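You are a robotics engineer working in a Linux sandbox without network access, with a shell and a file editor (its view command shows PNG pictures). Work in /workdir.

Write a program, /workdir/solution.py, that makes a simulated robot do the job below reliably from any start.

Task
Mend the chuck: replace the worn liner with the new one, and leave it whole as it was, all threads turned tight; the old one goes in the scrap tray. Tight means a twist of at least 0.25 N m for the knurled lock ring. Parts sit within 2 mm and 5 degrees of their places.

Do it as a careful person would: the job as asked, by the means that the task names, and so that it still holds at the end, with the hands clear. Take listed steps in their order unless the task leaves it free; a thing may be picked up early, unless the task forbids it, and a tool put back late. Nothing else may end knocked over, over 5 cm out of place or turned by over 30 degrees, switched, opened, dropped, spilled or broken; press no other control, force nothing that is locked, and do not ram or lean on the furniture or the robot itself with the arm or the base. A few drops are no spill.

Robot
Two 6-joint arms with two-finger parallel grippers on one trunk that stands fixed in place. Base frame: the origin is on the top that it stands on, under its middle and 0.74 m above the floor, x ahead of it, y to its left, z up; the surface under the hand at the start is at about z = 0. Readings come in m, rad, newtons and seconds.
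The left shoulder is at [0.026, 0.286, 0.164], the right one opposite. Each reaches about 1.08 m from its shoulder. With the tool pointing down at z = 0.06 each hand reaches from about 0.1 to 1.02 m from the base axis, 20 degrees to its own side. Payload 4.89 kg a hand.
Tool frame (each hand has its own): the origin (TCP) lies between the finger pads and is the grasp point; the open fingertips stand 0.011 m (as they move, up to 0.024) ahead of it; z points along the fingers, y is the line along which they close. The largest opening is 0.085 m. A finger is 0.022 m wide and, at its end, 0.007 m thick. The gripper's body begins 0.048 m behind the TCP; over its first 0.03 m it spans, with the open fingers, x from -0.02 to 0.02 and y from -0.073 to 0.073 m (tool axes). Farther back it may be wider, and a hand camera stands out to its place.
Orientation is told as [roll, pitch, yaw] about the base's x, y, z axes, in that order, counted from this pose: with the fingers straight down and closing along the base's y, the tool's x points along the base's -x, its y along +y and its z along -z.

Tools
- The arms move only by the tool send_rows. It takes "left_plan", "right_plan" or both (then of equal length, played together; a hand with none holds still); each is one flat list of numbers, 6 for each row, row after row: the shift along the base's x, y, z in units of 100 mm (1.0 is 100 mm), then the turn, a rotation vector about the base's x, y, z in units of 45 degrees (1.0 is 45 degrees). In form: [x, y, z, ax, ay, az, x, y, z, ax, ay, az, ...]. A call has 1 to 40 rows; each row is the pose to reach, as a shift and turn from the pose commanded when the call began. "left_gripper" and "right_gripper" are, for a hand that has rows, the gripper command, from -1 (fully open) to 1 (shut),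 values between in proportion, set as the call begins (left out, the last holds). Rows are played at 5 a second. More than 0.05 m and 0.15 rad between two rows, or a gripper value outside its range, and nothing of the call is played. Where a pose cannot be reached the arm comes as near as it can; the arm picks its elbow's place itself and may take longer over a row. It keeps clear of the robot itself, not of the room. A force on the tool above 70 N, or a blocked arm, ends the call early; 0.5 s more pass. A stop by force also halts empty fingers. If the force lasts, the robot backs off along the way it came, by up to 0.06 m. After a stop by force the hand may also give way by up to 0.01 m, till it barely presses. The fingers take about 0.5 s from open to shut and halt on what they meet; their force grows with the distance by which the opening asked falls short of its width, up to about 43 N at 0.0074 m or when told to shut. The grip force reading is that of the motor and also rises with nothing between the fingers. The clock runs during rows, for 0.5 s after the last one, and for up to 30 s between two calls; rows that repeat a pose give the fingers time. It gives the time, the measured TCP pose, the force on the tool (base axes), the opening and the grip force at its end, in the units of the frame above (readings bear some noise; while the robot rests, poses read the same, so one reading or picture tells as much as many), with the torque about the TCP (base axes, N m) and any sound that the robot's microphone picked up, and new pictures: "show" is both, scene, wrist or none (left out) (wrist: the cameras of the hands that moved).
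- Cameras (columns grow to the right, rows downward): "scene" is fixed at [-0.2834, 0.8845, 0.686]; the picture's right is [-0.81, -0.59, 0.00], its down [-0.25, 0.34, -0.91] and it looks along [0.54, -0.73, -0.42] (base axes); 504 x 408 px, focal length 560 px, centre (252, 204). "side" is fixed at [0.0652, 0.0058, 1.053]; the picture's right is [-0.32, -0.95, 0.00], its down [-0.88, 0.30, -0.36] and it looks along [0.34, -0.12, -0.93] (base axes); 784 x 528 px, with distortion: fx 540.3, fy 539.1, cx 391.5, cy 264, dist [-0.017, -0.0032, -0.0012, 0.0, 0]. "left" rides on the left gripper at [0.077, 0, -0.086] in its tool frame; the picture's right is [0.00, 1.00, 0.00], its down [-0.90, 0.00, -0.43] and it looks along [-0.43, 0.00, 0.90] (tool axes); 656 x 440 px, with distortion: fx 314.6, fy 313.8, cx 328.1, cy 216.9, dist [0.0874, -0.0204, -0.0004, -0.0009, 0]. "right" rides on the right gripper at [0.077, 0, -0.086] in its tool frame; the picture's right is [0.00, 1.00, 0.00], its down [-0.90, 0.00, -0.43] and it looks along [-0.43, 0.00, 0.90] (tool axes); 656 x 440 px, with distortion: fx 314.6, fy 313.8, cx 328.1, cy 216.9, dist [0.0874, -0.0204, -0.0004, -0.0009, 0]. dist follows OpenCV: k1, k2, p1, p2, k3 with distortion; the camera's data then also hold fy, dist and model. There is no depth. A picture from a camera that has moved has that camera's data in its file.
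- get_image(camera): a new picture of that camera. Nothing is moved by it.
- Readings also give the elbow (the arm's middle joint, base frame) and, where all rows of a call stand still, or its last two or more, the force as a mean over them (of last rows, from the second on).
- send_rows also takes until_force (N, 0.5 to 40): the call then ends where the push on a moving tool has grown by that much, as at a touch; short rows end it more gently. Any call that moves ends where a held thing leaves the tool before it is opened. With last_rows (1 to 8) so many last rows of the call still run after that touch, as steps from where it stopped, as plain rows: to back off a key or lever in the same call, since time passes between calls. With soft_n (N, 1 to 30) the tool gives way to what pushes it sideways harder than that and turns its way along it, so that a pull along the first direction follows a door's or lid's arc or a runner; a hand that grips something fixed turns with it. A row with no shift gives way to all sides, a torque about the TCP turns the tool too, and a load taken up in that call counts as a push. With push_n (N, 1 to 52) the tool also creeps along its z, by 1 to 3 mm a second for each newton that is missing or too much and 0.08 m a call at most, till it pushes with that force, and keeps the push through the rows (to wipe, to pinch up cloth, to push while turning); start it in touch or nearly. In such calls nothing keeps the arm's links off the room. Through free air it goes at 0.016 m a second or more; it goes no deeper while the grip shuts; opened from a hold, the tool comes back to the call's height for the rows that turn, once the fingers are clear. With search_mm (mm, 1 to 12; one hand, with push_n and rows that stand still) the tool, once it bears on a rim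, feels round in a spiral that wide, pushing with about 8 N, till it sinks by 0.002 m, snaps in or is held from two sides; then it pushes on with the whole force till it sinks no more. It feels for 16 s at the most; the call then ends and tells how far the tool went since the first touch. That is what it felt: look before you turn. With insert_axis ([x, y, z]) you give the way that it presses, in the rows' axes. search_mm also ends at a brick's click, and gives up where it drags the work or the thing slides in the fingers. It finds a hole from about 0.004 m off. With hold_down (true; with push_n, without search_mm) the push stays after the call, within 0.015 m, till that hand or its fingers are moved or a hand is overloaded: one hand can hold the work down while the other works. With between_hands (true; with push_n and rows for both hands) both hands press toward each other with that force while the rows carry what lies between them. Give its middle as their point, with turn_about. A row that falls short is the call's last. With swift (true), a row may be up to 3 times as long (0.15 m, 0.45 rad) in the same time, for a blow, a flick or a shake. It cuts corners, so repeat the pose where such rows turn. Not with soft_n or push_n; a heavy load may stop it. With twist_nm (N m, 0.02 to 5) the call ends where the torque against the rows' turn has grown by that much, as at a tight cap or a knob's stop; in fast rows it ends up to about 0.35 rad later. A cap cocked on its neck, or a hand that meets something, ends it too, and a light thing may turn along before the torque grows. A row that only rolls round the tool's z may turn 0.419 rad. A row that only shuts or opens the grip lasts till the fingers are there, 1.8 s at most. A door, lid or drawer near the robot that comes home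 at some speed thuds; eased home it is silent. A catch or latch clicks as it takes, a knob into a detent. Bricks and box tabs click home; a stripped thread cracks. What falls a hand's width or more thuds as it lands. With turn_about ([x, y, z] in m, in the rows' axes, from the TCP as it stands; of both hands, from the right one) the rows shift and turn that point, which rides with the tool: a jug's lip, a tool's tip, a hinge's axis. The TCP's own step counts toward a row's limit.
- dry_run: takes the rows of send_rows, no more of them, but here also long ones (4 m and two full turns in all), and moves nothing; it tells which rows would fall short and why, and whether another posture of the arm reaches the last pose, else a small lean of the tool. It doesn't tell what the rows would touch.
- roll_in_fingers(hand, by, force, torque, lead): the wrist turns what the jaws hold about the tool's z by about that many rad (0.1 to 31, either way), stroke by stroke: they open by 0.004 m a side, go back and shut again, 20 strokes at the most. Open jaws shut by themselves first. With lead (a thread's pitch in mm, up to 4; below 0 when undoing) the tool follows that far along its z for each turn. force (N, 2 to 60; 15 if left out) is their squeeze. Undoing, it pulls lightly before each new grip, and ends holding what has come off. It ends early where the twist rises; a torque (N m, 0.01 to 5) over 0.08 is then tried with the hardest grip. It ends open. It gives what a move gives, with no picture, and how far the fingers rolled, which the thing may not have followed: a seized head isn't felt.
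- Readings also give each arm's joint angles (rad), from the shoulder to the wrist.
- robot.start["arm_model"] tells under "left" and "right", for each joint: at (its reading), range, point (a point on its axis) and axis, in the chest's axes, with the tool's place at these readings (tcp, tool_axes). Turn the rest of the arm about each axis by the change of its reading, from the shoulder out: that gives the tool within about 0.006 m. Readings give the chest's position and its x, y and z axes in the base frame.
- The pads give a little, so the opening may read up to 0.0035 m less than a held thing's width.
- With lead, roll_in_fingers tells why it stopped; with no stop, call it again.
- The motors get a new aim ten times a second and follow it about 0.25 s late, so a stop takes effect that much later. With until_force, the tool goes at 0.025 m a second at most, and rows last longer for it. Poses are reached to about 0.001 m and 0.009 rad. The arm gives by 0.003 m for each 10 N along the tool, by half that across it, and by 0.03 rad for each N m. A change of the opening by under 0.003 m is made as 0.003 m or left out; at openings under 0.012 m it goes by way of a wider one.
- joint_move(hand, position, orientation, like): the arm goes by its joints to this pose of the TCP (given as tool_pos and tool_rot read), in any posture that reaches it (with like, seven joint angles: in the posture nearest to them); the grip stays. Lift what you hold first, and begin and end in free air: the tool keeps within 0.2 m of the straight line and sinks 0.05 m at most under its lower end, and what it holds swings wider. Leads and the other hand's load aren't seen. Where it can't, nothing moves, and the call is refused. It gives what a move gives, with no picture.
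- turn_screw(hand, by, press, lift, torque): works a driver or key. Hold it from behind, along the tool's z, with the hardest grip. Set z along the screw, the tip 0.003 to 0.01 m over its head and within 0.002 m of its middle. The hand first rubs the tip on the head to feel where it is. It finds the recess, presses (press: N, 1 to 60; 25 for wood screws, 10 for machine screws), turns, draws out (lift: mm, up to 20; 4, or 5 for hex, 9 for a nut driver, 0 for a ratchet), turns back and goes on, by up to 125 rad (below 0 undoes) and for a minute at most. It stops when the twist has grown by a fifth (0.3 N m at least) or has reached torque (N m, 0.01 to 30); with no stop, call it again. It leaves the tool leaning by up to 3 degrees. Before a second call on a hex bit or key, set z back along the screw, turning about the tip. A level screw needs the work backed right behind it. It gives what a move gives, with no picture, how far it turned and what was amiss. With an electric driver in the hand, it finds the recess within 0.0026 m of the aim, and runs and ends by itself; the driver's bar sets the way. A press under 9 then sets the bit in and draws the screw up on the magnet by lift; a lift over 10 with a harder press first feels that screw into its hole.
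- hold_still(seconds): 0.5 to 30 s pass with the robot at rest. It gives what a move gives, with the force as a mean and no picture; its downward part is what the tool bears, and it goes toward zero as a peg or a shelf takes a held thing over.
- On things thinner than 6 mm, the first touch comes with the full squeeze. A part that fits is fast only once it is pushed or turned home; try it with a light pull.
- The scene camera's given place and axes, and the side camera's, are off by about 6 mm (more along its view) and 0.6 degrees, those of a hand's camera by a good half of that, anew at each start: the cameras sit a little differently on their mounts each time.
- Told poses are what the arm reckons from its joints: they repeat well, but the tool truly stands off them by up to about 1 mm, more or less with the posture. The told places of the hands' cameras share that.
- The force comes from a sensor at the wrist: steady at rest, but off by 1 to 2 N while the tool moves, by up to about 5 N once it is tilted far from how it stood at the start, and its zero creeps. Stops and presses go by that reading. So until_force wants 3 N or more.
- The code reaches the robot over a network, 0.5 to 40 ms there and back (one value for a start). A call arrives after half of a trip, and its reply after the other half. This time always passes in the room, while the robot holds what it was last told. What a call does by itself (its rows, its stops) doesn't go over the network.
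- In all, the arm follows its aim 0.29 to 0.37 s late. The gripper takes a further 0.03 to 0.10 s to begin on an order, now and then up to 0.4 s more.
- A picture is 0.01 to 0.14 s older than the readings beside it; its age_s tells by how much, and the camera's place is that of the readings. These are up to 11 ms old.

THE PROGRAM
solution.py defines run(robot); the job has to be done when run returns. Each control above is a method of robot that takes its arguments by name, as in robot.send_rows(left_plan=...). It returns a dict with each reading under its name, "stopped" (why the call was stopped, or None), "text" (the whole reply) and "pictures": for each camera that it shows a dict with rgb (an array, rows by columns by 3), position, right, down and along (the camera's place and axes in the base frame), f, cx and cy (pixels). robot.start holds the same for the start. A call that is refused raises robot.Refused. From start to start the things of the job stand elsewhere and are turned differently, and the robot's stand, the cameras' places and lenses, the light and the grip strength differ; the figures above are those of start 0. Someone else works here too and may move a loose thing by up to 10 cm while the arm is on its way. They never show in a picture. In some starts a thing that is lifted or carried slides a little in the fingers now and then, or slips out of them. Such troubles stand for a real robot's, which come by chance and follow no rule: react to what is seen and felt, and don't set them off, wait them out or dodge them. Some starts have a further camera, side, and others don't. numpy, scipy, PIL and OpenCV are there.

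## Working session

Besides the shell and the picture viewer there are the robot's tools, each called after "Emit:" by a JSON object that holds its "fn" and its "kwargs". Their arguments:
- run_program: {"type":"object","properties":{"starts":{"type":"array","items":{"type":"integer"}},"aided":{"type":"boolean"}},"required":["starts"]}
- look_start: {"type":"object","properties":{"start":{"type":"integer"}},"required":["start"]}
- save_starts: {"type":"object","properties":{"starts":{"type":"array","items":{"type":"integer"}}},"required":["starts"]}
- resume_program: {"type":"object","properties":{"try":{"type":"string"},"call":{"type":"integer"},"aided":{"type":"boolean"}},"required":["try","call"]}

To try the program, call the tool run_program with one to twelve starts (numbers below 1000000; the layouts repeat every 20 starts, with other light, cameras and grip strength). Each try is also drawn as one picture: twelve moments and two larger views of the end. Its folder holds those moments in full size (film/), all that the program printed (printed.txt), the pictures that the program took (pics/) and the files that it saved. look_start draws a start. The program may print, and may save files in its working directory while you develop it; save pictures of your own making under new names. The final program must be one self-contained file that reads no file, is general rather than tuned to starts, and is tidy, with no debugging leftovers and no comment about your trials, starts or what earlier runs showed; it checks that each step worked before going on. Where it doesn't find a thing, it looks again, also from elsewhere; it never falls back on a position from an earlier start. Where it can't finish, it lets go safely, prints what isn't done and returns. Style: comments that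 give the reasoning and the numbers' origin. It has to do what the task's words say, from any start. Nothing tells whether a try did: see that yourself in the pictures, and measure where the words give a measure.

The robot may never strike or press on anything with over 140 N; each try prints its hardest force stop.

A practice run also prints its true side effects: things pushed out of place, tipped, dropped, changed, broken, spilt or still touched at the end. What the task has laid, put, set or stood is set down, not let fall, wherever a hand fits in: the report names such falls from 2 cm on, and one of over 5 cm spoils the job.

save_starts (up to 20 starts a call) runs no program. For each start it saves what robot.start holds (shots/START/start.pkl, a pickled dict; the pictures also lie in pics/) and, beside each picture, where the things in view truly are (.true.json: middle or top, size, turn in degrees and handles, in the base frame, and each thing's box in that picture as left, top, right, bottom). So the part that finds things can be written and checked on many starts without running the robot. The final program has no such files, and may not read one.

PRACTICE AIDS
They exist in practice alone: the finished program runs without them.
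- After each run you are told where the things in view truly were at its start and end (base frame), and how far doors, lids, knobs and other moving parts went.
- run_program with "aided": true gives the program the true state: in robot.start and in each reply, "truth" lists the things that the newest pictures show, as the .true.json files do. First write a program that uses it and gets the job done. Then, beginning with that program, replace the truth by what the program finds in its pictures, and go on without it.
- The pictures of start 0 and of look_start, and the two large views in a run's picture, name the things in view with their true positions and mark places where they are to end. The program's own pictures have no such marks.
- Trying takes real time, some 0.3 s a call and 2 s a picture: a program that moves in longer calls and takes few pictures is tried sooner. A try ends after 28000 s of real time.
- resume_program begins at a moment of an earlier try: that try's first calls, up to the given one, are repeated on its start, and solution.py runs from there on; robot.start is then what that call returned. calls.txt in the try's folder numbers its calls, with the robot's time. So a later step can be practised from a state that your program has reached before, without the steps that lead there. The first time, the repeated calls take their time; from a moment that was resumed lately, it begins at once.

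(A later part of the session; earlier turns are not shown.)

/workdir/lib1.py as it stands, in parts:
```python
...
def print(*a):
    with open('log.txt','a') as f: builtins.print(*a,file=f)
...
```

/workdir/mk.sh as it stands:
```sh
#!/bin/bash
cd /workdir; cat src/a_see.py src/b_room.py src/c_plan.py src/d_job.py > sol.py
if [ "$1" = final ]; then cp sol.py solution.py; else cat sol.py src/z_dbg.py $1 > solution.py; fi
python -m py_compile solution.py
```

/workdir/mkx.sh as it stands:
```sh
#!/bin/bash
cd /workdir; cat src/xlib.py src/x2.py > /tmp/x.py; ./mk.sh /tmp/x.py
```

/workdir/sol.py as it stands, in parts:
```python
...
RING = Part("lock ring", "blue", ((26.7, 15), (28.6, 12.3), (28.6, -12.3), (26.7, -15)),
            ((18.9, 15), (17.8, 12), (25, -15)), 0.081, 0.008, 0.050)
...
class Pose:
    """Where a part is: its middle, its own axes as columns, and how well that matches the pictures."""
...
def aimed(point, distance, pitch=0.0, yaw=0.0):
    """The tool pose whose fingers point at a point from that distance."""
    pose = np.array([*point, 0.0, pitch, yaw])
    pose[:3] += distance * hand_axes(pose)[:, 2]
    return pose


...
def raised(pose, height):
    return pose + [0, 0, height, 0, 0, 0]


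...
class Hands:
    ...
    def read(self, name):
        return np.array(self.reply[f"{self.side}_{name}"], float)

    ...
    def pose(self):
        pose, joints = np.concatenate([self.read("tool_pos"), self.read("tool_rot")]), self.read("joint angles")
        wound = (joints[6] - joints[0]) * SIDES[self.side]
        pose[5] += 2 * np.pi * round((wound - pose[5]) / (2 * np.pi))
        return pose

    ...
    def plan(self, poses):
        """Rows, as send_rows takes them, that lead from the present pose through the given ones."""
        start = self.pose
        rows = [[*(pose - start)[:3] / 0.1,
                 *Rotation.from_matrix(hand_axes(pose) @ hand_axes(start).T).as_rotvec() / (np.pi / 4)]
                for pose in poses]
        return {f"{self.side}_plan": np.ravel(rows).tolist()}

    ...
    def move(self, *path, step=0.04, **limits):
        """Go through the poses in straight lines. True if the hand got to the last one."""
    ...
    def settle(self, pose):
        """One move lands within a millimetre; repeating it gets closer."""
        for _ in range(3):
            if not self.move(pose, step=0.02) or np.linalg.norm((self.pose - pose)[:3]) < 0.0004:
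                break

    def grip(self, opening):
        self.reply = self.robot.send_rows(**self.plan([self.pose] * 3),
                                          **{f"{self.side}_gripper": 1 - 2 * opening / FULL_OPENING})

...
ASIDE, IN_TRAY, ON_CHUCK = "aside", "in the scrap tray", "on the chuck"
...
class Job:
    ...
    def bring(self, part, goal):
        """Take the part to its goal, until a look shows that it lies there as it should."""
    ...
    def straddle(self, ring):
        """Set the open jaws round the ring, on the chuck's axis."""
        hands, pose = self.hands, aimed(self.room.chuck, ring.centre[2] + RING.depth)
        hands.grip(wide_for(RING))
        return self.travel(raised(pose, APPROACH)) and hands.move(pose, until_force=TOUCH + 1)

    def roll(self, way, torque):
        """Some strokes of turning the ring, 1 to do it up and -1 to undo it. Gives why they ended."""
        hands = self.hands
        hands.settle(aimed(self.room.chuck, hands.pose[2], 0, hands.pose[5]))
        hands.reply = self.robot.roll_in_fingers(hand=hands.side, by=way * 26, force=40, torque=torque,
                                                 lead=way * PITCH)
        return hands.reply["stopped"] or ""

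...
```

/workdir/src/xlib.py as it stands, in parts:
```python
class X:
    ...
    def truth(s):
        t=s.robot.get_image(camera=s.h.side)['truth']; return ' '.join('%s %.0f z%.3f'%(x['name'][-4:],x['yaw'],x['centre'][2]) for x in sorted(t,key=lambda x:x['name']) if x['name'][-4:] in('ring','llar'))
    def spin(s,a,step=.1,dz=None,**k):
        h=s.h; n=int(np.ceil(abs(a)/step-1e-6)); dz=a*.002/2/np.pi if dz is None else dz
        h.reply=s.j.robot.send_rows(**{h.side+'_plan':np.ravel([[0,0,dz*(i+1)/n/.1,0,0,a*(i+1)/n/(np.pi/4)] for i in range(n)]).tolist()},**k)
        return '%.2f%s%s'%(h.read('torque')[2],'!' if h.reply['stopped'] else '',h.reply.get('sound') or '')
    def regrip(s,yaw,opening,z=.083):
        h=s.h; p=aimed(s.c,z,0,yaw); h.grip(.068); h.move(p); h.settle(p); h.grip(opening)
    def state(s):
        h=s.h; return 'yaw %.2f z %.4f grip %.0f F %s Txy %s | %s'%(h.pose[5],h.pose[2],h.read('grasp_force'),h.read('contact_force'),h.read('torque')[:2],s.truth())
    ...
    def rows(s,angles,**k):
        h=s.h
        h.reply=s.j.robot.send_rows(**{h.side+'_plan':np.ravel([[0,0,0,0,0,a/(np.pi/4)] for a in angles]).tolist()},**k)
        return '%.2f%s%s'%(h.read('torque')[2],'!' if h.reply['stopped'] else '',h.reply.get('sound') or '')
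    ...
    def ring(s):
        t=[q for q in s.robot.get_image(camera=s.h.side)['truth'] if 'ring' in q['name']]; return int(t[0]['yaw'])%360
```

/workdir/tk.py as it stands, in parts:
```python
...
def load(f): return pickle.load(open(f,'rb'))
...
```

```bash
cd /workdir; for d in runs/041_start0 runs/043_start0; do echo "== $d"; sed -n '/^class X/,$p' $d/solution.py | sed -n '/^def run/,$p'; cut -c1-190 $d/printed.txt | tail -n +14; done; for d in runs/03[4-9]*; do echo "== $d"; cut -c1-150 $d/printed.txt | head -12; done
```

```text
== runs/041_start0
def run(robot):
    x=X(robot); h=x.h; j=x.j; x.setup0()
    j.room.parts[COLLAR]=Pose(np.array([.395,-.205,.008]),np.eye(3))
    j.bring(COLLAR,ON_CHUCK); print('collar',x.state(),j.room.parts[COLLAR].centre)
    j.bring(RING,ON_CHUCK); print('placed',x.state())
    j.straddle(j.room.parts[RING])
    h.reply=o=j.robot.roll_in_fingers(hand=h.side,by=16.5,force=40,torque=.5,lead=2); print(o['fingers rolled'],o['stopped'],x.state())
    x.regrip(2.9,.052,.0835)
    for i in range(13):
        T=[x.spin(-.1,.034) for _ in range(4)]
        print('fwd',' '.join(T),x.state())
        if max(float(t.strip('!')) for t in T)>.55: break
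    h.grip(.07)
fwd 0.04 0.04 0.03 0.03 yaw -1.50 z 0.0831 grip 17 F [ 1.7  0.8 -0.7] Txy [ 0.   -0.02] | llar -90 z0.078 ring 168 z0.075
fwd 0.03 0.06 0.04 0.03 yaw -1.90 z 0.0830 grip 18 F [ 1.9 -4.   0. ] Txy [-0.02  0.01] | llar -90 z0.078 ring 146 z0.075
fwd 0.03 0.01 0.03 0.02 yaw -2.30 z 0.0831 grip 18 F [ 1.6 -3.7 -0.2] Txy [0.18 0.1 ] | llar -90 z0.078 ring 123 z0.075
== runs/043_start0
def run(robot):
    x=X(robot); h=x.h; j=x.j; x.setup0()
    j.room.parts[COLLAR]=Pose(np.array([.395,-.205,.008]),np.eye(3))
    j.bring(COLLAR,ON_CHUCK); print('collar',x.state(),j.room.parts[COLLAR].centre)
    j.bring(RING,ON_CHUCK); print('placed',x.state())
    j.straddle(j.room.parts[RING])
    h.reply=o=j.robot.roll_in_fingers(hand=h.side,by=16.5,force=40,torque=.5,lead=2); print(o['fingers rolled'],o['stopped'],x.state())
    done=False
    for k in range(3):
        x.regrip(2.9,.052,.083)
        for i in range(13):
            T=[x.spin(-.1,.034) for _ in range(4)]
            print('fwd',' '.join(T),x.state())
            if max(float(t.strip('!')) for t in T)>.55: done=True; break
        if done: break
    for i in range(3):
        print('back',' '.join(x.spin(.03) for _ in range(10)),x.state())
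    h.grip(.07)
fwd 0.00 0.03 0.03 0.03 yaw -1.50 z 0.0828 grip 21 F [ 0.5 -4.4 -0.3] Txy [-0.06 -0.16] | llar -85 z0.078 ring 169 z0.075
fwd 0.03 0.04 0.04 0.05 yaw -1.90 z 0.0827 grip 21 F [ 1.9 -2.9 -0.2] Txy [-0.1  -0.18] | llar -85 z0.078 ring 146 z0.075
fwd 0.03 -0.04 -0.04 -0.05 yaw -2.30 z 0.0827 grip 20 F [ 2.6 -4.5  0. ] Txy [ 0.11 -0.04] | llar -85 z0.078 ring 123 z0.075
fwd 0.02 0.05 0.05 0.31 yaw 2.51 z 0.0834 grip 16 F [-1.6 -1.3  1.1] Txy [-0.12  0.08] | llar -85 z0.078 ring 100 z0.075
fwd 0.61 0.37 0.58 0.40 yaw 2.12 z 0.0830 grip 25 F [-1.2 -0.5 -0.3] Txy [ 0.01 -0.16] | llar -85 z0.078 ring 95 z0.074
back -0.45 -0.57 -0.56 -0.50 -0.45 -0.40 -0.34 -0.29 -0.18 -0.16 yaw 2.40 z 0.0830 grip 20 F [-0.6 -0.6 -0.2] Txy [ 0.1  -0.14] | llar -85 z0.078 ring 95 z0.074
back -0.21 -0.43 -0.55 -0.37 -0.36 -0.17 -0.10 -0.03 -0.05 -0.06 yaw 2.70 z 0.0830 grip 18 F [-0.6 -0.4 -0.7] Txy [ 0.11 -0.21] | llar -85 z0.078 ring 109 z0.075
back -0.06 -0.02 -0.06 0.02 -0.06 -0.02 0.03 0.02 -0.04 -0.06 yaw 3.00 z 0.0830 grip 18 F [-2.1 -1.8  1.4] Txy [ 0.33 -0.13] | llar -85 z0.078 ring 126 z0.075
== runs/034_start0
placed yaw 0.00 z 0.1907 grip 0 F [-1.1 -1.  -0.7] Txy [ 0.1  -0.18] | llar -90 z0.008 ring -37 z0.081
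16.005 None yaw -0.29 z 0.0859 grip 0 F [-1.1 -0.2 -0.8] Txy [-0.01 -0.17] | llar -90 z0.008 ring 125 z0.076
fwd 0.04 0.03 0.04 0.04 yaw 2.50 z 0.0837 grip 21 F [ 1.  -4.   2.2] Txy [0.06 0.  ] | llar -90 z0.008 ring 102 z0.076
fwd 0.04 0.04 0.03 0.04 yaw 2.10 z 0.0836 grip 20 F [-0.9 -0.9  0. ] Txy [ 0.1  -0.14] | llar -90 z0.008 ring 79 z0.076
fwd 0.04 0.04 0.03 0.03 yaw 1.70 z 0.0835 grip 21 F [ 0.2 -1.3 -0.3] Txy [0.04 0.03] | llar -90 z0.008 ring 56 z0.076
fwd 0.03 0.04 0.04 0.04 yaw 1.30 z 0.0834 grip 20 F [ 4.6 -1.7 -0.9] Txy [ 0.03 -0.07] | llar -90 z0.008 ring 33 z0.076
fwd 0.04 0.05 0.05 0.04 yaw 0.90 z 0.0832 grip 20 F [ 4.4 -1.6 -0.8] Txy [ 0.   -0.13] | llar -90 z0.008 ring 9 z0.076
fwd 0.03 0.03 0.04 0.08 yaw 0.50 z 0.0831 grip 20 F [ 1.4 -4.  -1. ] Txy [ 0.07 -0.23] | llar -90 z0.008 ring -14 z0.076
fwd 0.18 0.23 0.31 0.34 yaw 0.11 z 0.0828 grip 20 F [ 2.  -4.4 -0.3] Txy [ 0.07 -0.15] | llar -90 z0.008 ring -36 z0.075
fwd 0.63 0.63 0.46 0.28 yaw -0.29 z 0.0830 grip 23 F [ 0.3 -0.4  0.3] Txy [-0.05 -0.13] | llar -90 z0.008 ring -39 z0.075
== runs/035_start0
step 0.4 0.052 | llar -90 z0.079 ring -90 z0.075 -> 0.63 yaw -1.39 z 0.0818 grip 21 F [0.8 0.  1.2] Txy [ 0.09 -0.01] | llar -91 z0.078 ring -151 z0.0
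step 0.4 0.052 | llar -91 z0.079 ring -59 z0.076 -> 0.52 yaw -1.28 z 0.0825 grip 26 F [0.2 0.7 0. ] Txy [0.   0.09] | llar -92 z0.078 ring 164 z0.075
step 0.4 0.052 | llar -91 z0.079 ring -104 z0.075 -> 0.65 yaw -1.18 z 0.0820 grip 25 F [ 0.3 -2.1  0.2] Txy [0.03 0.02] | llar -92 z0.078 ring 163 z0.
step 0.2 0.052 | llar -91 z0.079 ring -104 z0.075 -> 0.51 yaw -1.08 z 0.0820 grip 20 F [2.7 3.1 0.7] Txy [ 0.08 -0.06] | llar -92 z0.078 ring 163 z0.0
step 0.2 0.052 | llar -91 z0.079 ring -104 z0.075 -> 0.54 yaw -0.98 z 0.0822 grip 21 F [ 0.5 -0.2  0.7] Txy [0.04 0.05] | llar -93 z0.078 ring -157 z0
step 0.4 0.0535 | llar -93 z0.079 ring -72 z0.076 -> 0.35 yaw -1.38 z 0.0819 grip 21 F [-0.2  0.9  0.4] Txy [ 0.1  -0.16] | llar -93 z0.078 ring 161 z
step 0.4 0.0535 | llar -93 z0.079 ring -107 z0.075 -> 0.29 yaw -1.29 z 0.0824 grip 18 F [ 0.6 -0.5  0. ] Txy [-0.01  0.31] | llar -93 z0.078 ring 161 
step 0.4 0.049 | llar -92 z0.079 ring -106 z0.075 -> 0.89 yaw -1.18 z 0.0829 grip 41 F [ 1.7 -2.  -0.3] Txy [0.15 0.21] | llar -93 z0.078 ring 161 z0.
step 0.4 0.049 | llar -92 z0.078 ring -107 z0.075 -> 0.06 yaw -1.10 z 0.0825 grip 33 F [-1.3  0.8  0.1] Txy [ 0.26 -0.34] | llar -92 z0.078 ring 161 z
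step 0.1 0.052 | llar -92 z0.078 ring -106 z0.075 -> 0.26 yaw -0.99 z 0.0826 grip 24 F [ 0.5 -0.6 -0.1] Txy [-0.01 -0.05] | llar -92 z0.078 ring 161 z
step 0.1 0.052 | llar -92 z0.078 ring -107 z0.075 -> 0.48 yaw -1.38 z 0.0828 grip 25 F [-0.9 -0.6  0. ] Txy [ 0.06 -0.02] | llar -92 z0.078 ring 161 z
== runs/036_start0
llar -87 z0.078 ring -151 z0.075
('-0.03', '-0.03') llar -87 z0.078 ring -139 z0.075 -> 0.14 yaw -0.72 z 0.0830 grip 35 F [0.7 2.4 1. ] Txy [-0.19  0.09] | llar -87 z0.078 ring -151 z
('-0.11', '-0.06') llar -87 z0.078 ring -140 z0.075 -> 0.52 yaw -0.62 z 0.0833 grip 41 F [-1.6 -3.5  0.9] Txy [ 0.01 -0.01] | llar -87 z0.078 ring -15
('-0.06', '-0.07') llar -86 z0.078 ring -140 z0.075 -> 0.72 yaw -0.51 z 0.0828 grip 36 F [-0.1 -1.2  0.3] Txy [ 0.05 -0.03] | llar -86 z0.078 ring -15
('-0.03', '-0.05') llar -86 z0.078 ring -140 z0.075 -> 0.76 yaw -0.40 z 0.0833 grip 36 F [-0.9  0.4  0.7] Txy [ 0.31 -0.2 ] | llar -86 z0.078 ring -15
('-0.04', '-0.05') llar -87 z0.078 ring -140 z0.075 -> 0.80 yaw -0.31 z 0.0837 grip 33 F [ 1.8 -5.5 -0.5] Txy [-0.25  0.01] | llar -86 z0.078 ring -15
('-0.11', '-0.06') llar -86 z0.078 ring -139 z0.075 -> 0.12 yaw -0.73 z 0.0836 grip 35 F [0.9 1.2 2. ] Txy [ 0.21 -0.1 ] | llar -86 z0.078 ring -151 z
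('-0.10', '-0.06') llar -86 z0.078 ring -139 z0.075 -> 0.23 yaw -0.62 z 0.0831 grip 38 F [-0.2  0.1 -0.3] Txy [ 0.3  -0.19] | llar -86 z0.078 ring -15
('-0.06', '-0.09') llar -86 z0.078 ring -140 z0.075 -> 0.75 yaw -0.50 z 0.0828 grip 36 F [-0.4 -2.   0.3] Txy [ 0.06 -0.02] | llar -86 z0.078 ring -15
('-0.04', '-0.05') llar -86 z0.078 ring -140 z0.075 -> 0.92 yaw -0.40 z 0.0825 grip 36 F [-0.2  0.3  0.6] Txy [-0.18  0.06] | llar -86 z0.078 ring -15
('-0.80', '-0.06') llar -85 z0.078 ring -144 z0.075 -> 0.84 yaw -0.31 z 0.0839 grip 33 F [ 2.3 -4.3  0. ] Txy [-0.39  0.14] | llar -85 z0.078 ring -15
== runs/037_start0
llar -89 z0.078 ring 145 z0.075
('-0.87', '-0.68') llar -89 z0.078 ring 146 z0.075 -> 0.28 yaw -0.72 z 0.0826 grip 37 F [ 0.2  2.3 -0.4] Txy [ 0.14 -0.38] | llar -89 z0.078 ring 146 
('-0.69', '-0.41') llar -88 z0.078 ring 146 z0.075 -> 0.35 yaw -0.62 z 0.0830 grip 39 F [-5.  -0.7  3.9] Txy [ 0.11 -0.26] | llar -89 z0.078 ring 146 
('-0.37', '-0.30') llar -88 z0.078 ring 146 z0.075 -> 0.58 yaw -0.51 z 0.0829 grip 38 F [-0.6 -0.4 -0.7] Txy [ 0.54 -0.45] | llar -89 z0.078 ring 146 
('-0.43', '-1.21') llar -88 z0.078 ring 146 z0.075 -> 0.22 yaw -0.42 z 0.0830 grip 34 F [-2.7 -3.   1. ] Txy [ 0.51 -0.37] | llar -88 z0.078 ring 141 
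('-1.05', '-0.82') llar -87 z0.078 ring 141 z0.075 -> -0.10 yaw -0.33 z 0.0834 grip 35 F [-2.4 -1.4  2. ] Txy [-0.17 -0.09] | llar -87 z0.078 ring 141
('-0.06', '-0.07') llar -87 z0.078 ring 153 z0.075 -> 0.11 yaw -0.73 z 0.0830 grip 36 F [-3.4 -4.5  2.2] Txy [ 0.08 -0.2 ] | llar -88 z0.078 ring 148 
('-0.75', '-0.52') llar -87 z0.078 ring 149 z0.075 -> 0.32 yaw -0.63 z 0.0833 grip 39 F [-0.9 -3.   0.9] Txy [ 0.32 -0.36] | llar -87 z0.078 ring 149 
('-0.51', '0.08') llar -87 z0.078 ring 149 z0.075 -> 0.76 yaw -0.51 z 0.0825 grip 39 F [-0.1  0.6 -0.5] Txy [-0.01 -0.15] | llar -87 z0.078 ring 149 z
('-0.43', '-0.42') llar -86 z0.078 ring 158 z0.075 -> 0.62 yaw -0.41 z 0.0827 grip 39 F [-0.9 -4.   0.3] Txy [ 0.11 -0.19] | llar -87 z0.078 ring 157 
('-0.38', '-0.17') llar -86 z0.078 ring 157 z0.075 -> 0.23 yaw -0.32 z 0.0826 grip 37 F [-1.4 -0.8  2.2] Txy [-0.27  0.2 ] | llar -87 z0.078 ring 157 
== runs/038_start0
llar -90 z0.078 ring 177 z0.075
A 290>178(0.26,1) 127>127(0.29,-1) 111>111(0.75,0) 85>83(0.16,2) 81>80(1.05,1) 80>79(0.67,-0) 80>79(0.44,1) 79>79(0.33,-0)
B 291>108(0.12,2) 237>175(0.42,0) 112>100(0.14,-0) 84>81(0.74,-1) 80>80(0.13,-1) 79>78(0.36,0) 79>79(0.78,2) 79>79(0.60,0)
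c 109>109(0.38,1) 277>168(0.48,-0) 101>101(0.63,-1) 81>81(0.78,0) 80>79(0.94,2) 79>78(0.69,0) 79>78(0.95,-0) 79>79(0.38,0)
D 109>105(0.29,-6) 266>197(0.21,-9) 101>94(0.61,-5) 81>81(0.41,-1) 79>79(0.51,-6) 80>79(0.16,-7) 79>79(0.24,-10) 80>80(0.52,-7)
E 105>100(0.36,4) 295>111(0.06,7) 94>85(0.15,7) 81>81(0.08,6) 80>80(0.30,6) 79>79(0.73,8) 79>79(0.00,8) 80>80(-0.01,8)
yaw -1.45 z 0.0793 grip 21 F [ 0.6 -0.4  3.2] Txy [0.04 0.12] | llar -91 z0.078 ring 80 z0.074
== runs/039_start1
llar -102 z0.078 ring -154 z0.075
A 319>173(0.12,-1) 227>158(0.20,-1) 250>158(-0.12!,4) 236>159(0.91,2) 270>159(0.58,-1) 219>159(0.59,-1) 230>159(0.52,0) 199>78(0.32,-1)
B 248>158(0.28,-1) 245>161(0.53,3) 248>158(0.00!,1) 222>159(0.31,-1) 244>159(0.59,-1) 269>159(-0.46!,-1) 171>160(0.14!,-0) 81>80(0.19!,4)
c 259>158(0.82,-0) 263>158(0.98,-1) 266>158(0.88,-0) 261>159(0.60,0) 187>159(0.32,-1) 229>159(0.27,-1) 258>159(0.45,-1) 117>95(0.65,-1)
D 255>158(0.23,-10) 171>158(0.30,-4) 256>158(0.47,-7) 263>172(0.10,-9) 254>161(0.36,-6) 236>159(0.29,-10) 266>169(0.29,-9) 169>127(0.43,-14)
E 228>158(0.52,11) 234>158(0.35,8) 272>159(0.61,10) 265>159(0.37,8) 272>159(0.53,7) 215>159(0.12,6) 280>96(0.20,9) 237>131(0.53,7)
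yaw -1.43 z 0.0784 grip 23 F [-0.1 -1.  -0.8] Txy [-0.09 -0.34] | llar -101 z0.078 ring 131 z0.075
```

```bash
cd /workdir; for d in runs/038_start0 runs/039_start1 runs/047_start1; do echo "== $d"; sed -n '/^class X/,$p' $d/solution.py | sed -n '/^def run/,$p'; done; cut -c1-170 runs/047_start1/printed.txt; sed -n '10,40p' runs/040_start0/printed.txt | cut -c1-170; head -3 runs/034_start0/calls.txt; grep -c . runs/034_start0/calls.txt
```

```text
== runs/038_start0
def run(robot):
    x=X(robot); h=x.h; print(x.truth()); rng=np.random.default_rng(1); res={}
    def ring(): 
        t=[q for q in robot.get_image(camera=h.side)['truth'] if 'ring' in q['name']]; return int(t[0]['yaw'])%360
    for i in range(40):
        m='ABCDE'[i%5]
        x.regrip(-.6+rng.uniform(0,.5),.049); x.spin(rng.uniform(1.6,2.0),.41); a=ring()
        if m in 'BDE': h.grip(.062); h.settle(aimed(x.c,.083,0,h.pose[5])); h.grip(.052)
        if m in 'DE': x.spin(-.01,dz=.003 if m=='D' else -.003)
        F=h.read('contact_force')[2]
        try: T=x.spin(-3.2,1.2,swift=True) if m=='C' else x.spin(-3.2,.41)
        except Exception as e: T=x.spin(-3.2,.44,swift=True); m='c'
        res.setdefault(m,[]).append('%d>%d(%s,%.0f)'%(a,ring(),T,F))
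    for m in res: print(m,' '.join(res[m]))
    print(x.state()); h.grip(.07)
== runs/039_start1
def run(robot):
    x=X(robot); h=x.h; print(x.truth()); rng=np.random.default_rng(1); res={}
    def ring(): 
        t=[q for q in robot.get_image(camera=h.side)['truth'] if 'ring' in q['name']]; return int(t[0]['yaw'])%360
    for i in range(40):
        m='ABCDE'[i%5]
        x.regrip(-.6+rng.uniform(0,.5),.049); x.spin(rng.uniform(1.6,2.0),.41); a=ring()
        if m in 'BDE': h.grip(.062); h.settle(aimed(x.c,.083,0,h.pose[5])); h.grip(.052)
        if m in 'DE': x.spin(-.01,dz=.003 if m=='D' else -.003)
        F=h.read('contact_force')[2]
        try: T=x.spin(-3.2,1.2,swift=True) if m=='C' else x.spin(-3.2,.41)
        except Exception as e: T=x.spin(-3.2,.44,swift=True); m='c'
        res.setdefault(m,[]).append('%d>%d(%s,%.0f)'%(a,ring(),T,F))
    for m in res: print(m,' '.join(res[m]))
    print(x.state()); h.grip(.07)
== runs/047_start1
def run(robot):
    x=X(robot); h=x.h; print(x.truth())
    for i in range(12):
        m=['tilt','side','up','axial'][i%4]
        x.regrip(1.0+.13*i,.049,.083); a=x.ring()
        n=25; k=np.arange(1,n+1); ph=k*2*np.pi/6; env=np.minimum(1,np.minimum(k,n-k)/2)
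        rows=np.zeros((n,6)); rows[:,5]=-.04*k
        if m=='tilt': rows[:,3]=.05*np.cos(ph)*env; rows[:,4]=.05*np.sin(ph)*env
        if m=='side': rows[:,0]=.004*np.cos(ph)*env; rows[:,1]=.004*np.sin(ph)*env
        if m=='up': rows[:,2]=.006*env
        if m=='axial': rows[:,2]=.007*np.cos(ph)*env
        print(m,a,x.raw(rows),x.state())
    h.grip(.07)
llar -102 z0.078 ring -154 z0.075
tilt 206 1.01 yaw 0.03 z 0.0839 grip 34 F [ 2.9 -4.  -0.2] Txy [ 0.28 -0.11] | llar -105 z0.078 ring 173 z0.075
side 173 0.60 yaw 0.15 z 0.0833 grip 36 F [-0.8  1.4  6.9] Txy [ 0.   -0.06] | llar -105 z0.078 ring 165 z0.075
up 165 0.78 yaw 0.29 z 0.0880 grip 37 F [ 1.9 -1.3 10. ] Txy [0.04 0.1 ] | llar -106 z0.078 ring 165 z0.075
axial 165 1.13 yaw 0.43 z 0.0837 grip 34 F [ 2.1 -1.7  5.1] Txy [-0.13  0.07] | llar -106 z0.078 ring 165 z0.075
tilt 165 0.69 yaw 0.54 z 0.0835 grip 35 F [3.9 0.2 1.3] Txy [ 0.06 -0.13] | llar -106 z0.078 ring 165 z0.075
side 166 0.65 yaw 0.67 z 0.0828 grip 37 F [ 0.8 -0.9 -0.7] Txy [0.   0.08] | llar -106 z0.078 ring 165 z0.075
up 166 0.73 yaw 0.80 z 0.0878 grip 37 F [-3.6  0.7 11.8] Txy [ 0.08 -0.01] | llar -106 z0.078 ring 165 z0.075
axial 165 1.07 yaw 0.95 z 0.0829 grip 34 F [ 1.6  3.4 -0.9] Txy [-0.03 -0.06] | llar -106 z0.078 ring 165 z0.075
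tilt 165 0.67 yaw 1.06 z 0.0834 grip 35 F [1.3 1.4 0.2] Txy [ 0.14 -0.09] | llar -106 z0.078 ring 165 z0.075
side 166 0.64 yaw 1.19 z 0.0831 grip 36 F [ 0.3 -0.4  0.1] Txy [ 0.04 -0.05] | llar -106 z0.078 ring 165 z0.075
up 166 0.74 yaw 1.33 z 0.0876 grip 37 F [-3.6  0.4 10.9] Txy [-0.01  0.11] | llar -106 z0.078 ring 165 z0.075
axial 165 1.16 yaw 1.46 z 0.0830 grip 34 F [-5.3 -2.3 -0.5] Txy [-0.07  0.03] | llar -106 z0.078 ring 165 z0.075
fwd 0.74 0.63 0.67 0.38 0.65 0.57 0.53 0.49 yaw -0.86 z 0.0841 grip 28 F [-1.1 -0.1  0.3] Txy [ 0.06 -0.22] | llar -98 z0.078 ring -167 z0.075
1 1.6 s send_rows
2 5.0 s send_rows
3 6.1 s send_rows
227
```

```bash
cd /workdir; python - <<'E'
import pickle,glob
s=pickle.load(open(sorted(glob.glob('shots/*/start.pkl'))[0],'rb'))
for k in ('left','right'): print(k,s['arm_model'][k]['range'])
E
cat > src/x2.py <<'E'

def run(robot):
    x=X(robot); h=x.h; print(x.truth()); rng=np.random.default_rng(1)
    for i in range(14):
        v=(.41,.2)[i%2]
        x.regrip(-1.5,.049); a0=x.ring()
        t0=x.rows([.05,.1,.15,.15,.15]); a1=x.ring()
        x.spin(3.0,.41); a=x.ring()
        x.regrip(2.6+rng.uniform(0,.2),.052)
        T=x.spin(-5.2,v)
        print('v',v,'from',a0,'test',t0,a1,'back',a,'fwd',x.ring(),T,x.truth(),'z %.4f'%h.pose[2])
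    print(x.state()); h.grip(.07)
E
./mkx.sh
```

```text
left [[-2.96706, 2.96706], [-1.65806, 1.95477], [0.0, 0.0], [0.03491, 2.86234], [-1.15192, 4.76475], [-2.96706, 2.96706], [-3.05433, 3.05433]]
right [[-2.96706, 2.96706], [-1.65806, 1.95477], [0.0, 0.0], [0.03491, 2.86234], [-1.15192, 4.76475], [-2.96706, 2.96706], [-3.05433, 3.05433]]
```

Emit:
{"fn": "resume_program", "kwargs": {"try": "012_start1", "call": 359, "aided": true}}

```text
start 1: the program ran to its end; ended at 1006 s after 253 calls; force stops 0; side effects: none; picture: runs/048_start1/film.png
truly, at the start (base frame, m): new liner middle [0.188, 0.116, 0.012], turned -166.0 degrees; brass collar middle [0.36, 0.1, 0.079], turned -90.0 degrees; knurled lock ring middle [0.36, 0.1, 0.075], turned -90.0 degrees; worn liner middle [0.36, 0.1, 0.07], turned -90.0 degrees; scrap tray top [0.233, -0.003, 0.004], turned -80.0 degrees; leaflet middle [0.602, 0.156, 0.133], turned -109.0 degrees; scrap tray middle [0.233, -0.003, 0.018], turned -80.0 degrees
truly, at the end (base frame, m): new liner middle [0.36, 0.1, 0.07], turned -168.0 degrees; brass collar middle [0.36, 0.1, 0.078], turned -102.0 degrees; knurled lock ring middle [0.36, 0.1, 0.074], turned 77.0 degrees; worn liner middle [0.233, -0.003, 0.016], turned -89.0 degrees; scrap tray top [0.233, -0.003, 0.004], turned -80.0 degrees; scrap tray middle [0.233, -0.003, 0.018], turned -80.0 degrees; leaflet middle [0.602, 0.156, 0.133], turned -109.0 degrees; lotion bottle middle [0.64, -0.5, 0.072], turned -82.0 degrees; lotion bottle middle [0.67, -0.37, 0.072], turned -110.0 degrees
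llar -102 z0.078 ring -154 z0.075
v 0.41 from 206 test -0.02 215 back 26 fwd 161 0.36 llar -102 z0.078 ring 161 z0.075 z 0.0823
v 0.2 from 161 test -0.06 170 back 342 fwd 92 0.36 llar -103 z0.078 ring 92 z0.075 z 0.0826
v 0.41 from 92 test -0.08 100 back 272 fwd 125 0.40 llar -103 z0.078 ring 125 z0.075 z 0.0819
v 0.2 from 125 test -0.20 133 back 305 fwd 127 0.29 llar -104 z0.078 ring 127 z0.075 z 0.0817
v 0.41 from 127 test -0.13 135 back 307 fwd 135 0.22 llar -104 z0.078 ring 135 z0.075 z 0.0821
v 0.2 from 135 test 0.03 144 back 316 fwd 121 1.07 llar -106 z0.078 ring 121 z0.075 z 0.0830
v 0.41 from 121 test -0.08 129 back 301 fwd 120 0.65 llar -105 z0.078 ring 120 z0.075 z 0.0825
v 0.2 from 120 test -0.19 121 back 290 fwd 121 0.52 llar -104 z0.078 ring 121 z0.075 z 0.0827
v 0.41 from 121 test -0.20 129 back 301 fwd 89 0.64 llar -104 z0.078 ring 89 z0.075 z 0.0821
v 0.2 from 89 test 0.03 89 back 126 fwd 89 0.66 llar -102 z0.078 ring 89 z0.074 z 0.0816
v 0.41 from 89 test 0.03 97 back 269 fwd 79 0.74 llar -102 z0.078 ring 79 z0.074 z 0.0818
v 0.2 from 79 test -1.02 79 back 227 fwd 80 0.74 llar -102 z0.078 ring 80 z0.074 z 0.0825
v 0.41 from 80 test -0.89 80 back 229 fwd 76 0.32 llar -102 z0.078 ring 76 z0.074 z 0.0814
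v 0.2 from 76 test -1.02 76 back 227 fwd 77 0.49 llar -102 z0.078 ring 77 z0.074 z 0.0824
yaw -2.62 z 0.0824 grip 17 F [17.1 -2.2 -0.4] Txy [ 0.16 -0.1 ] | llar -102 z0.078 ring 77 z0.074
```

```bash
cd /workdir; for s in 0 1; do grep -n "> bring\|> tighten\|< calibrate\|> stack" runs/012_start$s/log.txt | cut -c1-200; grep "< locate \|< release" runs/012_start$s/log.txt | tail -6 | cut -c1-150; done
```

```text
3:  35.9 #18    < calibrate None [0.0005 0.0008 0.0068 0.003  0.0055 0.002 ] [ 0.3595 -0.0494  0.    ]
7:  69.9 #34    < calibrate None [ 0.0014 -0.0002 -0.0014  0.005   0.003   0.0014] [ 0.3591 -0.05    0.    ]
14:  69.9 #34  > bring lock ring aside
80: 210.6 #67  > bring collar aside
153: 267.8 #108  > bring worn liner in the scrap tray
220: 305.2 #142  > bring new liner on the chuck
362: 387.2 #220  > bring collar on the chuck
426: 423.1 #254  > bring lock ring on the chuck
490: 459.6 #288  > stack_is_whole
492: 462.4 #290  > tighten
 419.6 #248        < release None 
 423.1 #254    < locate Pose([ 0.3602 -0.0492  0.0769] tilt 1.8 m 0.85) 
 430.1 #261    < locate Pose([ 0.2206 -0.049   0.0148] tilt 0.1 m 0.91) 
 456.0 #282        < release None 
 459.6 #288    < locate Pose([ 0.3598 -0.0491  0.0809] tilt 0.5 m 0.75) 
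 575.9 #307    < locate Pose([ 0.36   -0.0491  0.0742] tilt 1.2 m 0.77) 
3:  37.5 #18    < calibrate None [ 0.0009 -0.0024  0.0012  0.0056  0.0025  0.0004] [0.3605 0.1    0.    ]
7:  72.4 #34    < calibrate None [-0.0005  0.0009  0.0003  0.0018  0.0008  0.0002] [0.3599 0.1002 0.    ]
15:  72.4 #34  > bring lock ring aside
80: 217.7 #69  > bring collar aside
151: 264.3 #107  > bring worn liner in the scrap tray
218: 301.9 #141  > bring new liner on the chuck
332: 365.0 #201  > bring collar on the chuck
528: 488.7 #312  > bring lock ring on the chuck
599: 527.9 #348  > stack_is_whole
601: 530.8 #350  > tighten
 484.9 #306        < release None 
 488.7 #312    < locate Pose([0.3613 0.1008 0.0764] tilt 3.5 m 0.86) 
 493.9 #318    < locate Pose([0.3612 0.2545 0.0139] tilt 0.4 m 0.89) 
 524.2 #342        < release None 
 527.9 #348    < locate Pose([0.3604 0.1004 0.0806] tilt 1.3 m 0.80) 
 641.2 #367    < locate Pose([0.3605 0.1006 0.0746] tilt 2.3 m 0.84) 
```

```bash
cd /workdir; grep -n "mounts\|hand" runs/012_start1/log.txt | sed -n 1,3p; sed -n '520,530p' runs/012_start1/log.txt | cut -c1-160
cat > src/x2.py <<'E'

def run(robot):
    x=X(robot); h=x.h; j=x.j; r=j.room; print(h.side,x.truth())
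    h.mounts={'right':np.array([0.0009,-0.0024,0.0012,0.0056,0.0025,0.0004]),'left':np.array([-0.0005,0.0009,0.0003,0.0018,0.0008,0.0002])}
    x.c=r.chuck=np.array([.3599,.1002,0]); j.chucks={'right':r.chuck,'left':r.chuck}; r.bare[:]=True
    r.parts[RING]=Pose(np.array([.3612,.2545,.0139]),np.eye(3))
    h.grip(.032); top=aimed(x.c,.0864+.024)
    h.move(raised(top,.02)); h.settle(raised(top,.006))
    def touch():
        h.move(raised(top,.003),step=.005)
        h.reply=j.robot.send_rows(**h.plan([raised(top,.003-.0005*i) for i in range(1,16)]),until_force=4)
        out='touch %.4f F%.1f'%(h.pose[2],h.read('contact_force')[2]); return out
    def allz():
        t=robot.get_image(camera=h.side)['truth']; return ' '.join('%s %s %.0f t%s'%(q['name'][-5:],q['centre'],q['yaw'],q['tilt']) for q in t if q['name'] in('brass collar','new liner'))
    print(touch(),allz())
    for f in (5,10,20,30,45):
        h.reply=j.robot.send_rows(**h.plan([h.pose]*10),push_n=f)
        print(f,'z %.4f'%h.pose[2],h.read('contact_force'),allz())
    print(touch(),allz()); print(touch(),allz())
    h.move(raised(top,.04))
    j.bring(RING,ON_CHUCK); print('placed',x.state())
    j.straddle(r.parts[RING])
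    for _ in range(3):
        why=j.roll(1,.5); print(why,h.reply['fingers rolled'],x.state())
        if 'twist' in why: break
    for i in range(4):
        x.regrip(-1.5,.049); a0=x.ring()
        t0=x.rows([.05,.1,.15,.15,.15]); a1=x.ring()
        x.spin(3.0,.41); a=x.truth()
        x.regrip(2.6+.05*i,.052)
        T=x.spin(-5.2,.41)
        print('from',a0,'test',t0,a1,'back',a,'fwd',x.ring(),T)
    h.grip(.07)
E
./mkx.sh
```

```text
4:  37.5 #18    > change_hands
5:  45.2 #20    < change_hands None 
58: 210.5 #60        move left [0.3599 0.2541 0.0202 0.     0.     0.    ] -> [0.3603 0.2538 0.0243 0.     0.002  0.002 ] F [-0.5  0.5  0.6] False stopped in row 2 (left hand): the force on the tool changed by as much as was asked; the commanded p 
 486.8 #309        > choose
 486.8 #310        < choose [0.3599 0.1701 0.1883 0.     0.002  0.    ] 
 488.7 #312        fit [shot91,shot92] collar Pose([0.3613 0.1008 0.0764] tilt 3.5 m 0.86) line 0.86 cover 0.84 ERR [ 1.3  0.8 -2.6] true tilt 0
 488.7 #312      < inspect Pose([0.3613 0.1008 0.0764] tilt 3.5 m 0.86) 
 488.7 #312    < locate Pose([0.3613 0.1008 0.0764] tilt 3.5 m 0.86) 
 488.7 #312    > lies_right collar Pose([0.3613 0.1008 0.0764] tilt 3.5 m 0.86) on the chuck
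 488.7 #312    < lies_right True 
 488.7 #312  < bring None 
 488.7 #312  > bring lock ring on the chuck
 488.7 #312    > locate lock ring
 488.7 #312      > inspect lock ring [0.3605 0.2525 0.0174]
```

Emit:
{"fn": "resume_program", "kwargs": {"try": "012_start1", "call": 312, "aided": true}}

```text
start 1: the program ran to its end; ended at 764 s after 139 calls; force stops 1, the hardest at 70 N; side effects: none; picture: runs/049_start1/film.png
truly, at the start (base frame, m): new liner middle [0.188, 0.116, 0.012], turned -166.0 degrees; brass collar middle [0.36, 0.1, 0.079], turned -90.0 degrees; knurled lock ring middle [0.36, 0.1, 0.075], turned -90.0 degrees; worn liner middle [0.36, 0.1, 0.07], turned -90.0 degrees; scrap tray top [0.233, -0.003, 0.004], turned -80.0 degrees; leaflet middle [0.602, 0.156, 0.133], turned -109.0 degrees; scrap tray middle [0.233, -0.003, 0.018], turned -80.0 degrees
truly, at the end (base frame, m): new liner middle [0.36, 0.1, 0.07], turned -170.0 degrees; brass collar middle [0.36, 0.1, 0.078], turned -104.0 degrees; knurled lock ring middle [0.36, 0.1, 0.075], turned 79.0 degrees; worn liner middle [0.233, -0.003, 0.016], turned -89.0 degrees; scrap tray top [0.233, -0.003, 0.004], turned -80.0 degrees; scrap tray middle [0.233, -0.003, 0.018], turned -80.0 degrees; leaflet middle [0.602, 0.156, 0.133], turned -109.0 degrees; lotion bottle middle [0.64, -0.5, 0.072], turned -82.0 degrees; lotion bottle middle [0.67, -0.37, 0.072], turned -110.0 degrees
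left llar -101 z0.079 ring -90 z0.015
touch 0.1098 F-0.1 liner [0.36, 0.1, 0.07] -168 t0 ollar [0.36, 0.101, 0.079] -101 t0
5 z 0.1098 [-0.9  0.5  5.2] liner [0.36, 0.1, 0.07] -168 t0 ollar [0.36, 0.101, 0.079] -101 t0
10 z 0.1097 [-2.4  0.8 10.6] liner [0.36, 0.1, 0.07] -168 t0 ollar [0.36, 0.1, 0.079] -101 t0
20 z 0.1095 [-0.4  0.3  3. ] liner [0.36, 0.1, 0.07] -169 t0 ollar [0.361, 0.1, 0.078] -101 t0
30 z 0.1089 [-6.3  0.8 29.8] liner [0.36, 0.1, 0.07] -169 t0 ollar [0.361, 0.101, 0.078] -101 t0
45 z 0.1089 [-10.2   2.5  45.4] liner [0.36, 0.1, 0.07] -169 t0 ollar [0.361, 0.101, 0.078] -101 t0
touch 0.1098 F3.4 liner [0.36, 0.1, 0.07] -169 t0 ollar [0.361, 0.101, 0.078] -101 t0
touch 0.1095 F1.4 liner [0.36, 0.1, 0.07] -169 t0 ollar [0.361, 0.101, 0.078] -101 t0
placed yaw 0.00 z 0.1911 grip 0 F [ 0.7 -0.7 -0.8] Txy [0.08 0.1 ] | llar -101 z0.079 ring -90 z0.081
 18.85 yaw -3.13 z 0.0839 grip 0 F [-0.4 -0.4 -0.4] Txy [ 0.05 -0.04] | llar -101 z0.079 ring -90 z0.075
the twist at the wrist rose to the torque asked for 0.803 yaw -0.00 z 0.0836 grip 0 F [-0.7 -0.4 -0.4] Txy [ 0.05 -0.09] | llar -102 z0.078 ring -151 z0.075
from 209 test -0.06 218 back llar -102 z0.079 ring 29 z0.076 fwd 163 0.30
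from 163 test -0.04 171 back llar -102 z0.079 ring -17 z0.076 fwd 136 0.59
from 136 test 0.02 145 back llar -103 z0.079 ring -43 z0.076 fwd 137 0.64
from 137 test -0.06 146 back llar -104 z0.079 ring -42 z0.076 fwd 79 0.85
```

```bash
cd /workdir; grep -n -i "stop\|70" runs/049_start1/calls.txt | tail -5; tail -3 runs/049_start1/calls.txt; grep " move " runs/049_start1/log.txt | cut -c1-260
```

```text
391:391 670.8 s get_image
411:411 702.1 s send_rows
412:412 704.4 s send_rows
413:413 705.3 s send_rows
414:414 706.9 s send_rows
449 761.5 s send_rows
450 761.5 s get_image
451 763.5 s send_rows
 514.3 #13  move left [0.3599 0.1002 0.1134 0.     0.     0.    ] -> [ 0.36    0.0986  0.1089 -0.002  -0.002   0.    ] F [-6.6 -4.4 33.7] False  
 534.9 #29      move left [0.361  0.2551 0.0225 0.     0.     0.    ] -> [ 0.3615  0.2554  0.0222 -0.005   0.002   0.    ] F [ 0.  -0.2 -0.2] True  
 538.8 #32        move left [ 0.3615  0.2553  0.0523 -0.004   0.      0.    ] -> [ 0.3614  0.2554  0.0524 -0.004   0.      0.    ] F [ 0.3 -0.6 -1.1] True  
 543.7 #37        move left [0.3609 0.0994 0.1186 0.     0.     0.    ] -> [0.361  0.0996 0.1184 0.004  0.     0.    ] F [-0.2 -0.3 -0.6] True  
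 547.4 #40        move left [0.361  0.0997 0.0834 0.     0.     0.    ] -> [ 0.361   0.0996  0.0889 -0.001   0.002   0.    ] F [-0.1 -0.1  0. ] False stopped in row 2 (left hand): the force on the tool changed by as much as was asked; the commanded p 
 561.9 #52    move left [0.3599 0.1002 0.0883 0.     0.     0.    ] -> [ 0.3599  0.1002  0.0881 -0.004  -0.002   0.    ] F [ 0.5  0.3 -0.3] True  
 678.4 #68  move left [0.3599 0.1002 0.083  0.     0.     2.6   ] -> [ 0.3609  0.1051  0.0832  0.     -0.005   2.564 ] F [ 0.1 -0.3 -0.1] False  
 679.3 #69  move left [0.3599 0.1002 0.083  0.     0.     2.6   ] -> [0.3615 0.1048 0.0829 0.007  0.     2.571 ] F [-2.1 -1.4 -1.3] False  
 690.6 #73  move left [ 0.3599  0.1002  0.083   0.      0.     -1.5   ] -> [ 0.3548  0.102   0.0816 -0.002  -0.003  -1.506 ] F [ 0.4 -0.3 -0.6] False  
 704.4 #81  move left [0.3599 0.1002 0.083  0.     0.     2.65  ] -> [ 0.3607  0.103   0.0832  0.004  -0.004   2.564 ] F [-0.3 -0.9 -0.7] False  
 705.3 #82  move left [0.3599 0.1002 0.083  0.     0.     2.65  ] -> [ 0.3615  0.1042  0.0832  0.004  -0.004   2.564 ] F [-0.3 -0.5 -0.6] False  
 716.0 #86  move left [ 0.3599  0.1002  0.083   0.      0.     -1.5   ] -> [ 0.3564  0.1025  0.0829  0.007  -0.003  -1.515 ] F [ 0.3 -0.3 -0.9] False  
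 730.4 #94  move left [0.3599 0.1002 0.083  0.     0.     2.7   ] -> [ 0.3621  0.1032  0.0827  0.003  -0.002   2.562 ] F [ 0.3 -0.4 -0.2] False  
 731.4 #95  move left [0.3599 0.1002 0.083  0.     0.     2.7   ] -> [ 0.362   0.1043  0.0826  0.004  -0.002   2.571 ] F [-0.3 -0.3 -0.2] False  
 755.6 #107  move left [0.3599 0.1002 0.083  0.     0.     2.75  ] -> [ 0.3605  0.102   0.0834 -0.002  -0.004   2.557 ] F [ 0.5 -0.3 -0.6] False  
 756.6 #108  move left [0.3599 0.1002 0.083  0.     0.     2.75  ] -> [0.3613 0.1032 0.0835 0.005  0.002  2.566 ] F [-0.4 -0.1 -0.8] False  
```

```bash
cd /workdir; sed -n '153,220p' runs/012_start0/log.txt | sed 's/  */ /g' | cut -c1-200 | grep -v "choose\|go_above"; cat > src/x2.py <<'E'

def run(robot):
    print('nothing')
E
./mkx.sh
```

```text
 267.8 #108 > bring worn liner in the scrap tray
 267.8 #108 > locate worn liner
 267.8 #108 > inspect worn liner [ 0.3591 -0.05 0.07 ]
 273.8 #115 fit [shot34,shot35] worn liner Pose([ 0.3601 -0.0492 0.0688] tilt 1.0 m 0.84) line 0.84 cover 0.79 ERR [ 0.1 0.8 -1.2] true tilt 0
 273.8 #115 < inspect Pose([ 0.3601 -0.0492 0.0688] tilt 1.0 m 0.84) 
 273.8 #115 < locate Pose([ 0.3601 -0.0492 0.0688] tilt 1.0 m 0.84) 
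 273.8 #115 > lies_right worn liner Pose([ 0.3601 -0.0492 0.0688] tilt 1.0 m 0.84) in the scrap tray
 273.8 #115 < lies_right False 
 273.8 #115 > pick worn liner Pose([ 0.3601 -0.0492 0.0688] tilt 1.0 m 0.84)
 278.2 #118 > still_there worn liner Pose([ 0.3601 -0.0492 0.0688] tilt 1.0 m 0.84)
 278.2 #119 fit [shot36] worn liner Pose([ 0.3594 -0.0491 0.0697] tilt 0.8 m 0.85) line 0.85 cover 0.84 ERR [-0.6 0.9 -0.3] true tilt 0
 278.2 #119 < still_there True 
 281.0 #120 move right [ 0.3601 -0.0492 0.0958 0. 0. 0. ] -> [ 0.3599 -0.0495 0.0959 -0.003 -0.002 0. ] F [-0.4 -0.3 0.1] True 
 281.0 #120 > still_there worn liner Pose([ 0.3601 -0.0492 0.0688] tilt 1.0 m 0.84)
 281.0 #121 fit [shot37] worn liner Pose([ 0.3607 -0.0493 0.0676] tilt 1.2 m 0.67) line 0.67 cover 0.88 ERR [ 0.7 0.7 -2.4] true tilt 0
 281.0 #121 < still_there True 
 282.5 #122 > lift worn liner Pose([ 0.3601 -0.0492 0.0688] tilt 1.0 m 0.84)
 284.6 #123 move right [ 0.36 -0.0494 0.1263 -0.003 -0.002 0. ] -> [ 0.3599 -0.0496 0.1256 -0.003 -0.002 0. ] F [ 0. -0.6 -0.8] True 
 284.6 #123 > check_hold
 284.6 #124 fit [shot38] worn liner Pose([ 0.3595 -0.0493 0.0988] tilt 1.1 m 0.89) line 0.89 cover 0.88 ERR [-0.5 0.7 -0.2] true tilt 0
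 284.6 #124 < check_hold True hold [-0.0005 0.0004 -0.0268] lean -0.017
 284.6 #124 < lift True 
 284.6 #124 < pick None 
 284.6 #124 > deliver in the scrap tray
 284.6 #124 > lay _
 288.4 #126 > check_hold
 288.4 #127 fit [shot39] worn liner Pose([ 0.2622 -0.2626 0.1155] tilt 1.4 m 0.81) line 0.81 cover 0.85 ERR [ 0.2 0.4 -1.5] true tilt 0
 288.4 #127 tray shot39 Pose([ 0.2618 -0.2636 0. ] tilt 0.0 m 0.84)
 288.4 #127 < check_hold True hold [-0.0003 0.0003 -0.0273] lean -0.020
 292.4 #128 move right [ 0.2619 -0.2639 0.0736 0. 0. 0. ] -> [ 0.2611 -0.2641 0.0738 0.003 -0.002 0. ] F [ 0. -0.7 -0.5] True 
 292.4 #128 > check_hold
 292.4 #129 fit [shot40] worn liner Pose([ 0.2611 -0.2638 0.0465] tilt 1.3 m 0.68) line 0.68 cover 0.85 ERR [ 0.1 0.2 -1.5] true tilt 0
 292.4 #129 tray shot40 Pose([ 0.2612 -0.2647 0. ] tilt 0.0 m 0.46)
 292.4 #129 < check_hold True hold [-0. 0.0002 -0.0273] lean -0.018
 298.2 #133 move right [ 0.2617 -0.2637 0.0387 0. 0. 0. ] -> [ 0.2613 -0.2635 0.0422 0.004 -0.002 0. ] F [-0.3 -0.6 -0.2] False stopped in row 2 (right hand): the force on the tool changed by as much 
 298.2 #133 > check_hold
 298.2 #134 fit [shot41] worn liner Pose([ 0.2608 -0.2632 0.016 ] tilt 0.6 m 0.62) line 0.62 cover 0.75 ERR [-0.2 0.8 -1. ] true tilt 0
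 298.2 #134 < check_hold True hold [-0.0005 0.0002 -0.0262] lean -0.007
 298.2 #134 > release
 301.8 #136 < release None 
 301.8 #136 < lay True 
 301.8 #136 < deliver None 
 301.8 #136 > locate worn liner
 301.8 #136 > inspect worn liner [ 0.2608 -0.2632 0.016 ]
 303.3 #139 tray shot42 Pose([ 0.2616 -0.2637 0. ] tilt 0.0 m 0.88)
 305.2 #142 fit [shot42,shot43] worn liner Pose([ 0.2613 -0.2626 0.0144] tilt 2.2 m 0.87) line 0.87 cover 0.66 ERR [ 0.3 1.4 -1.6] true tilt 0
 305.2 #142 < inspect Pose([ 0.2613 -0.2626 0.0144] tilt 2.2 m 0.87) 
 305.2 #142 < locate Pose([ 0.2613 -0.2626 0.0144] tilt 2.2 m 0.87) 
 305.2 #142 > lies_right worn liner Pose([ 0.2613 -0.2626 0.0144] tilt 2.2 m 0.87) in the scrap tray
 305.2 #142 < lies_right True 
 305.2 #142 < bring None 
 305.2 #142 > bring new liner on the chuck
```

Emit:
{"fn": "resume_program", "kwargs": {"try": "012_start0", "call": 142, "aided": true}}

```text
start 0: the program ran to its end; ended at 305 s after 0 calls; force stops 0; side effects: none; picture: runs/050_start0/film.png
truly, at the start (base frame, m): new liner middle [0.352, 0.097, 0.012], turned -57.0 degrees; brass collar middle [0.36, -0.05, 0.079], turned -90.0 degrees; knurled lock ring middle [0.36, -0.05, 0.075], turned -90.0 degrees; worn liner middle [0.36, -0.05, 0.07], turned -90.0 degrees; scrap tray top [0.263, -0.264, 0.004], turned -73.0 degrees; leaflet middle [0.586, 0.064, 0.133], turned -90.0 degrees; lotion bottle middle [0.67, -0.52, 0.072], turned -110.0 degrees; lotion bottle middle [0.71, -0.595, 0.072], turned -96.0 degrees; lotion bottle middle [0.64, -0.65, 0.072], turned -82.0 degrees
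truly, at the end (base frame, m): new liner middle [0.352, 0.097, 0.012], turned -57.0 degrees; brass collar middle [0.395, -0.205, 0.008], turned -90.0 degrees; knurled lock ring middle [0.221, -0.05, 0.015], turned -84.0 degrees; worn liner middle [0.261, -0.264, 0.016], turned -90.0 degrees; scrap tray top [0.263, -0.264, 0.004], turned -73.0 degrees; scrap tray middle [0.263, -0.264, 0.018], turned -73.0 degrees; leaflet middle [0.586, 0.064, 0.133], turned -90.0 degrees
nothing
```

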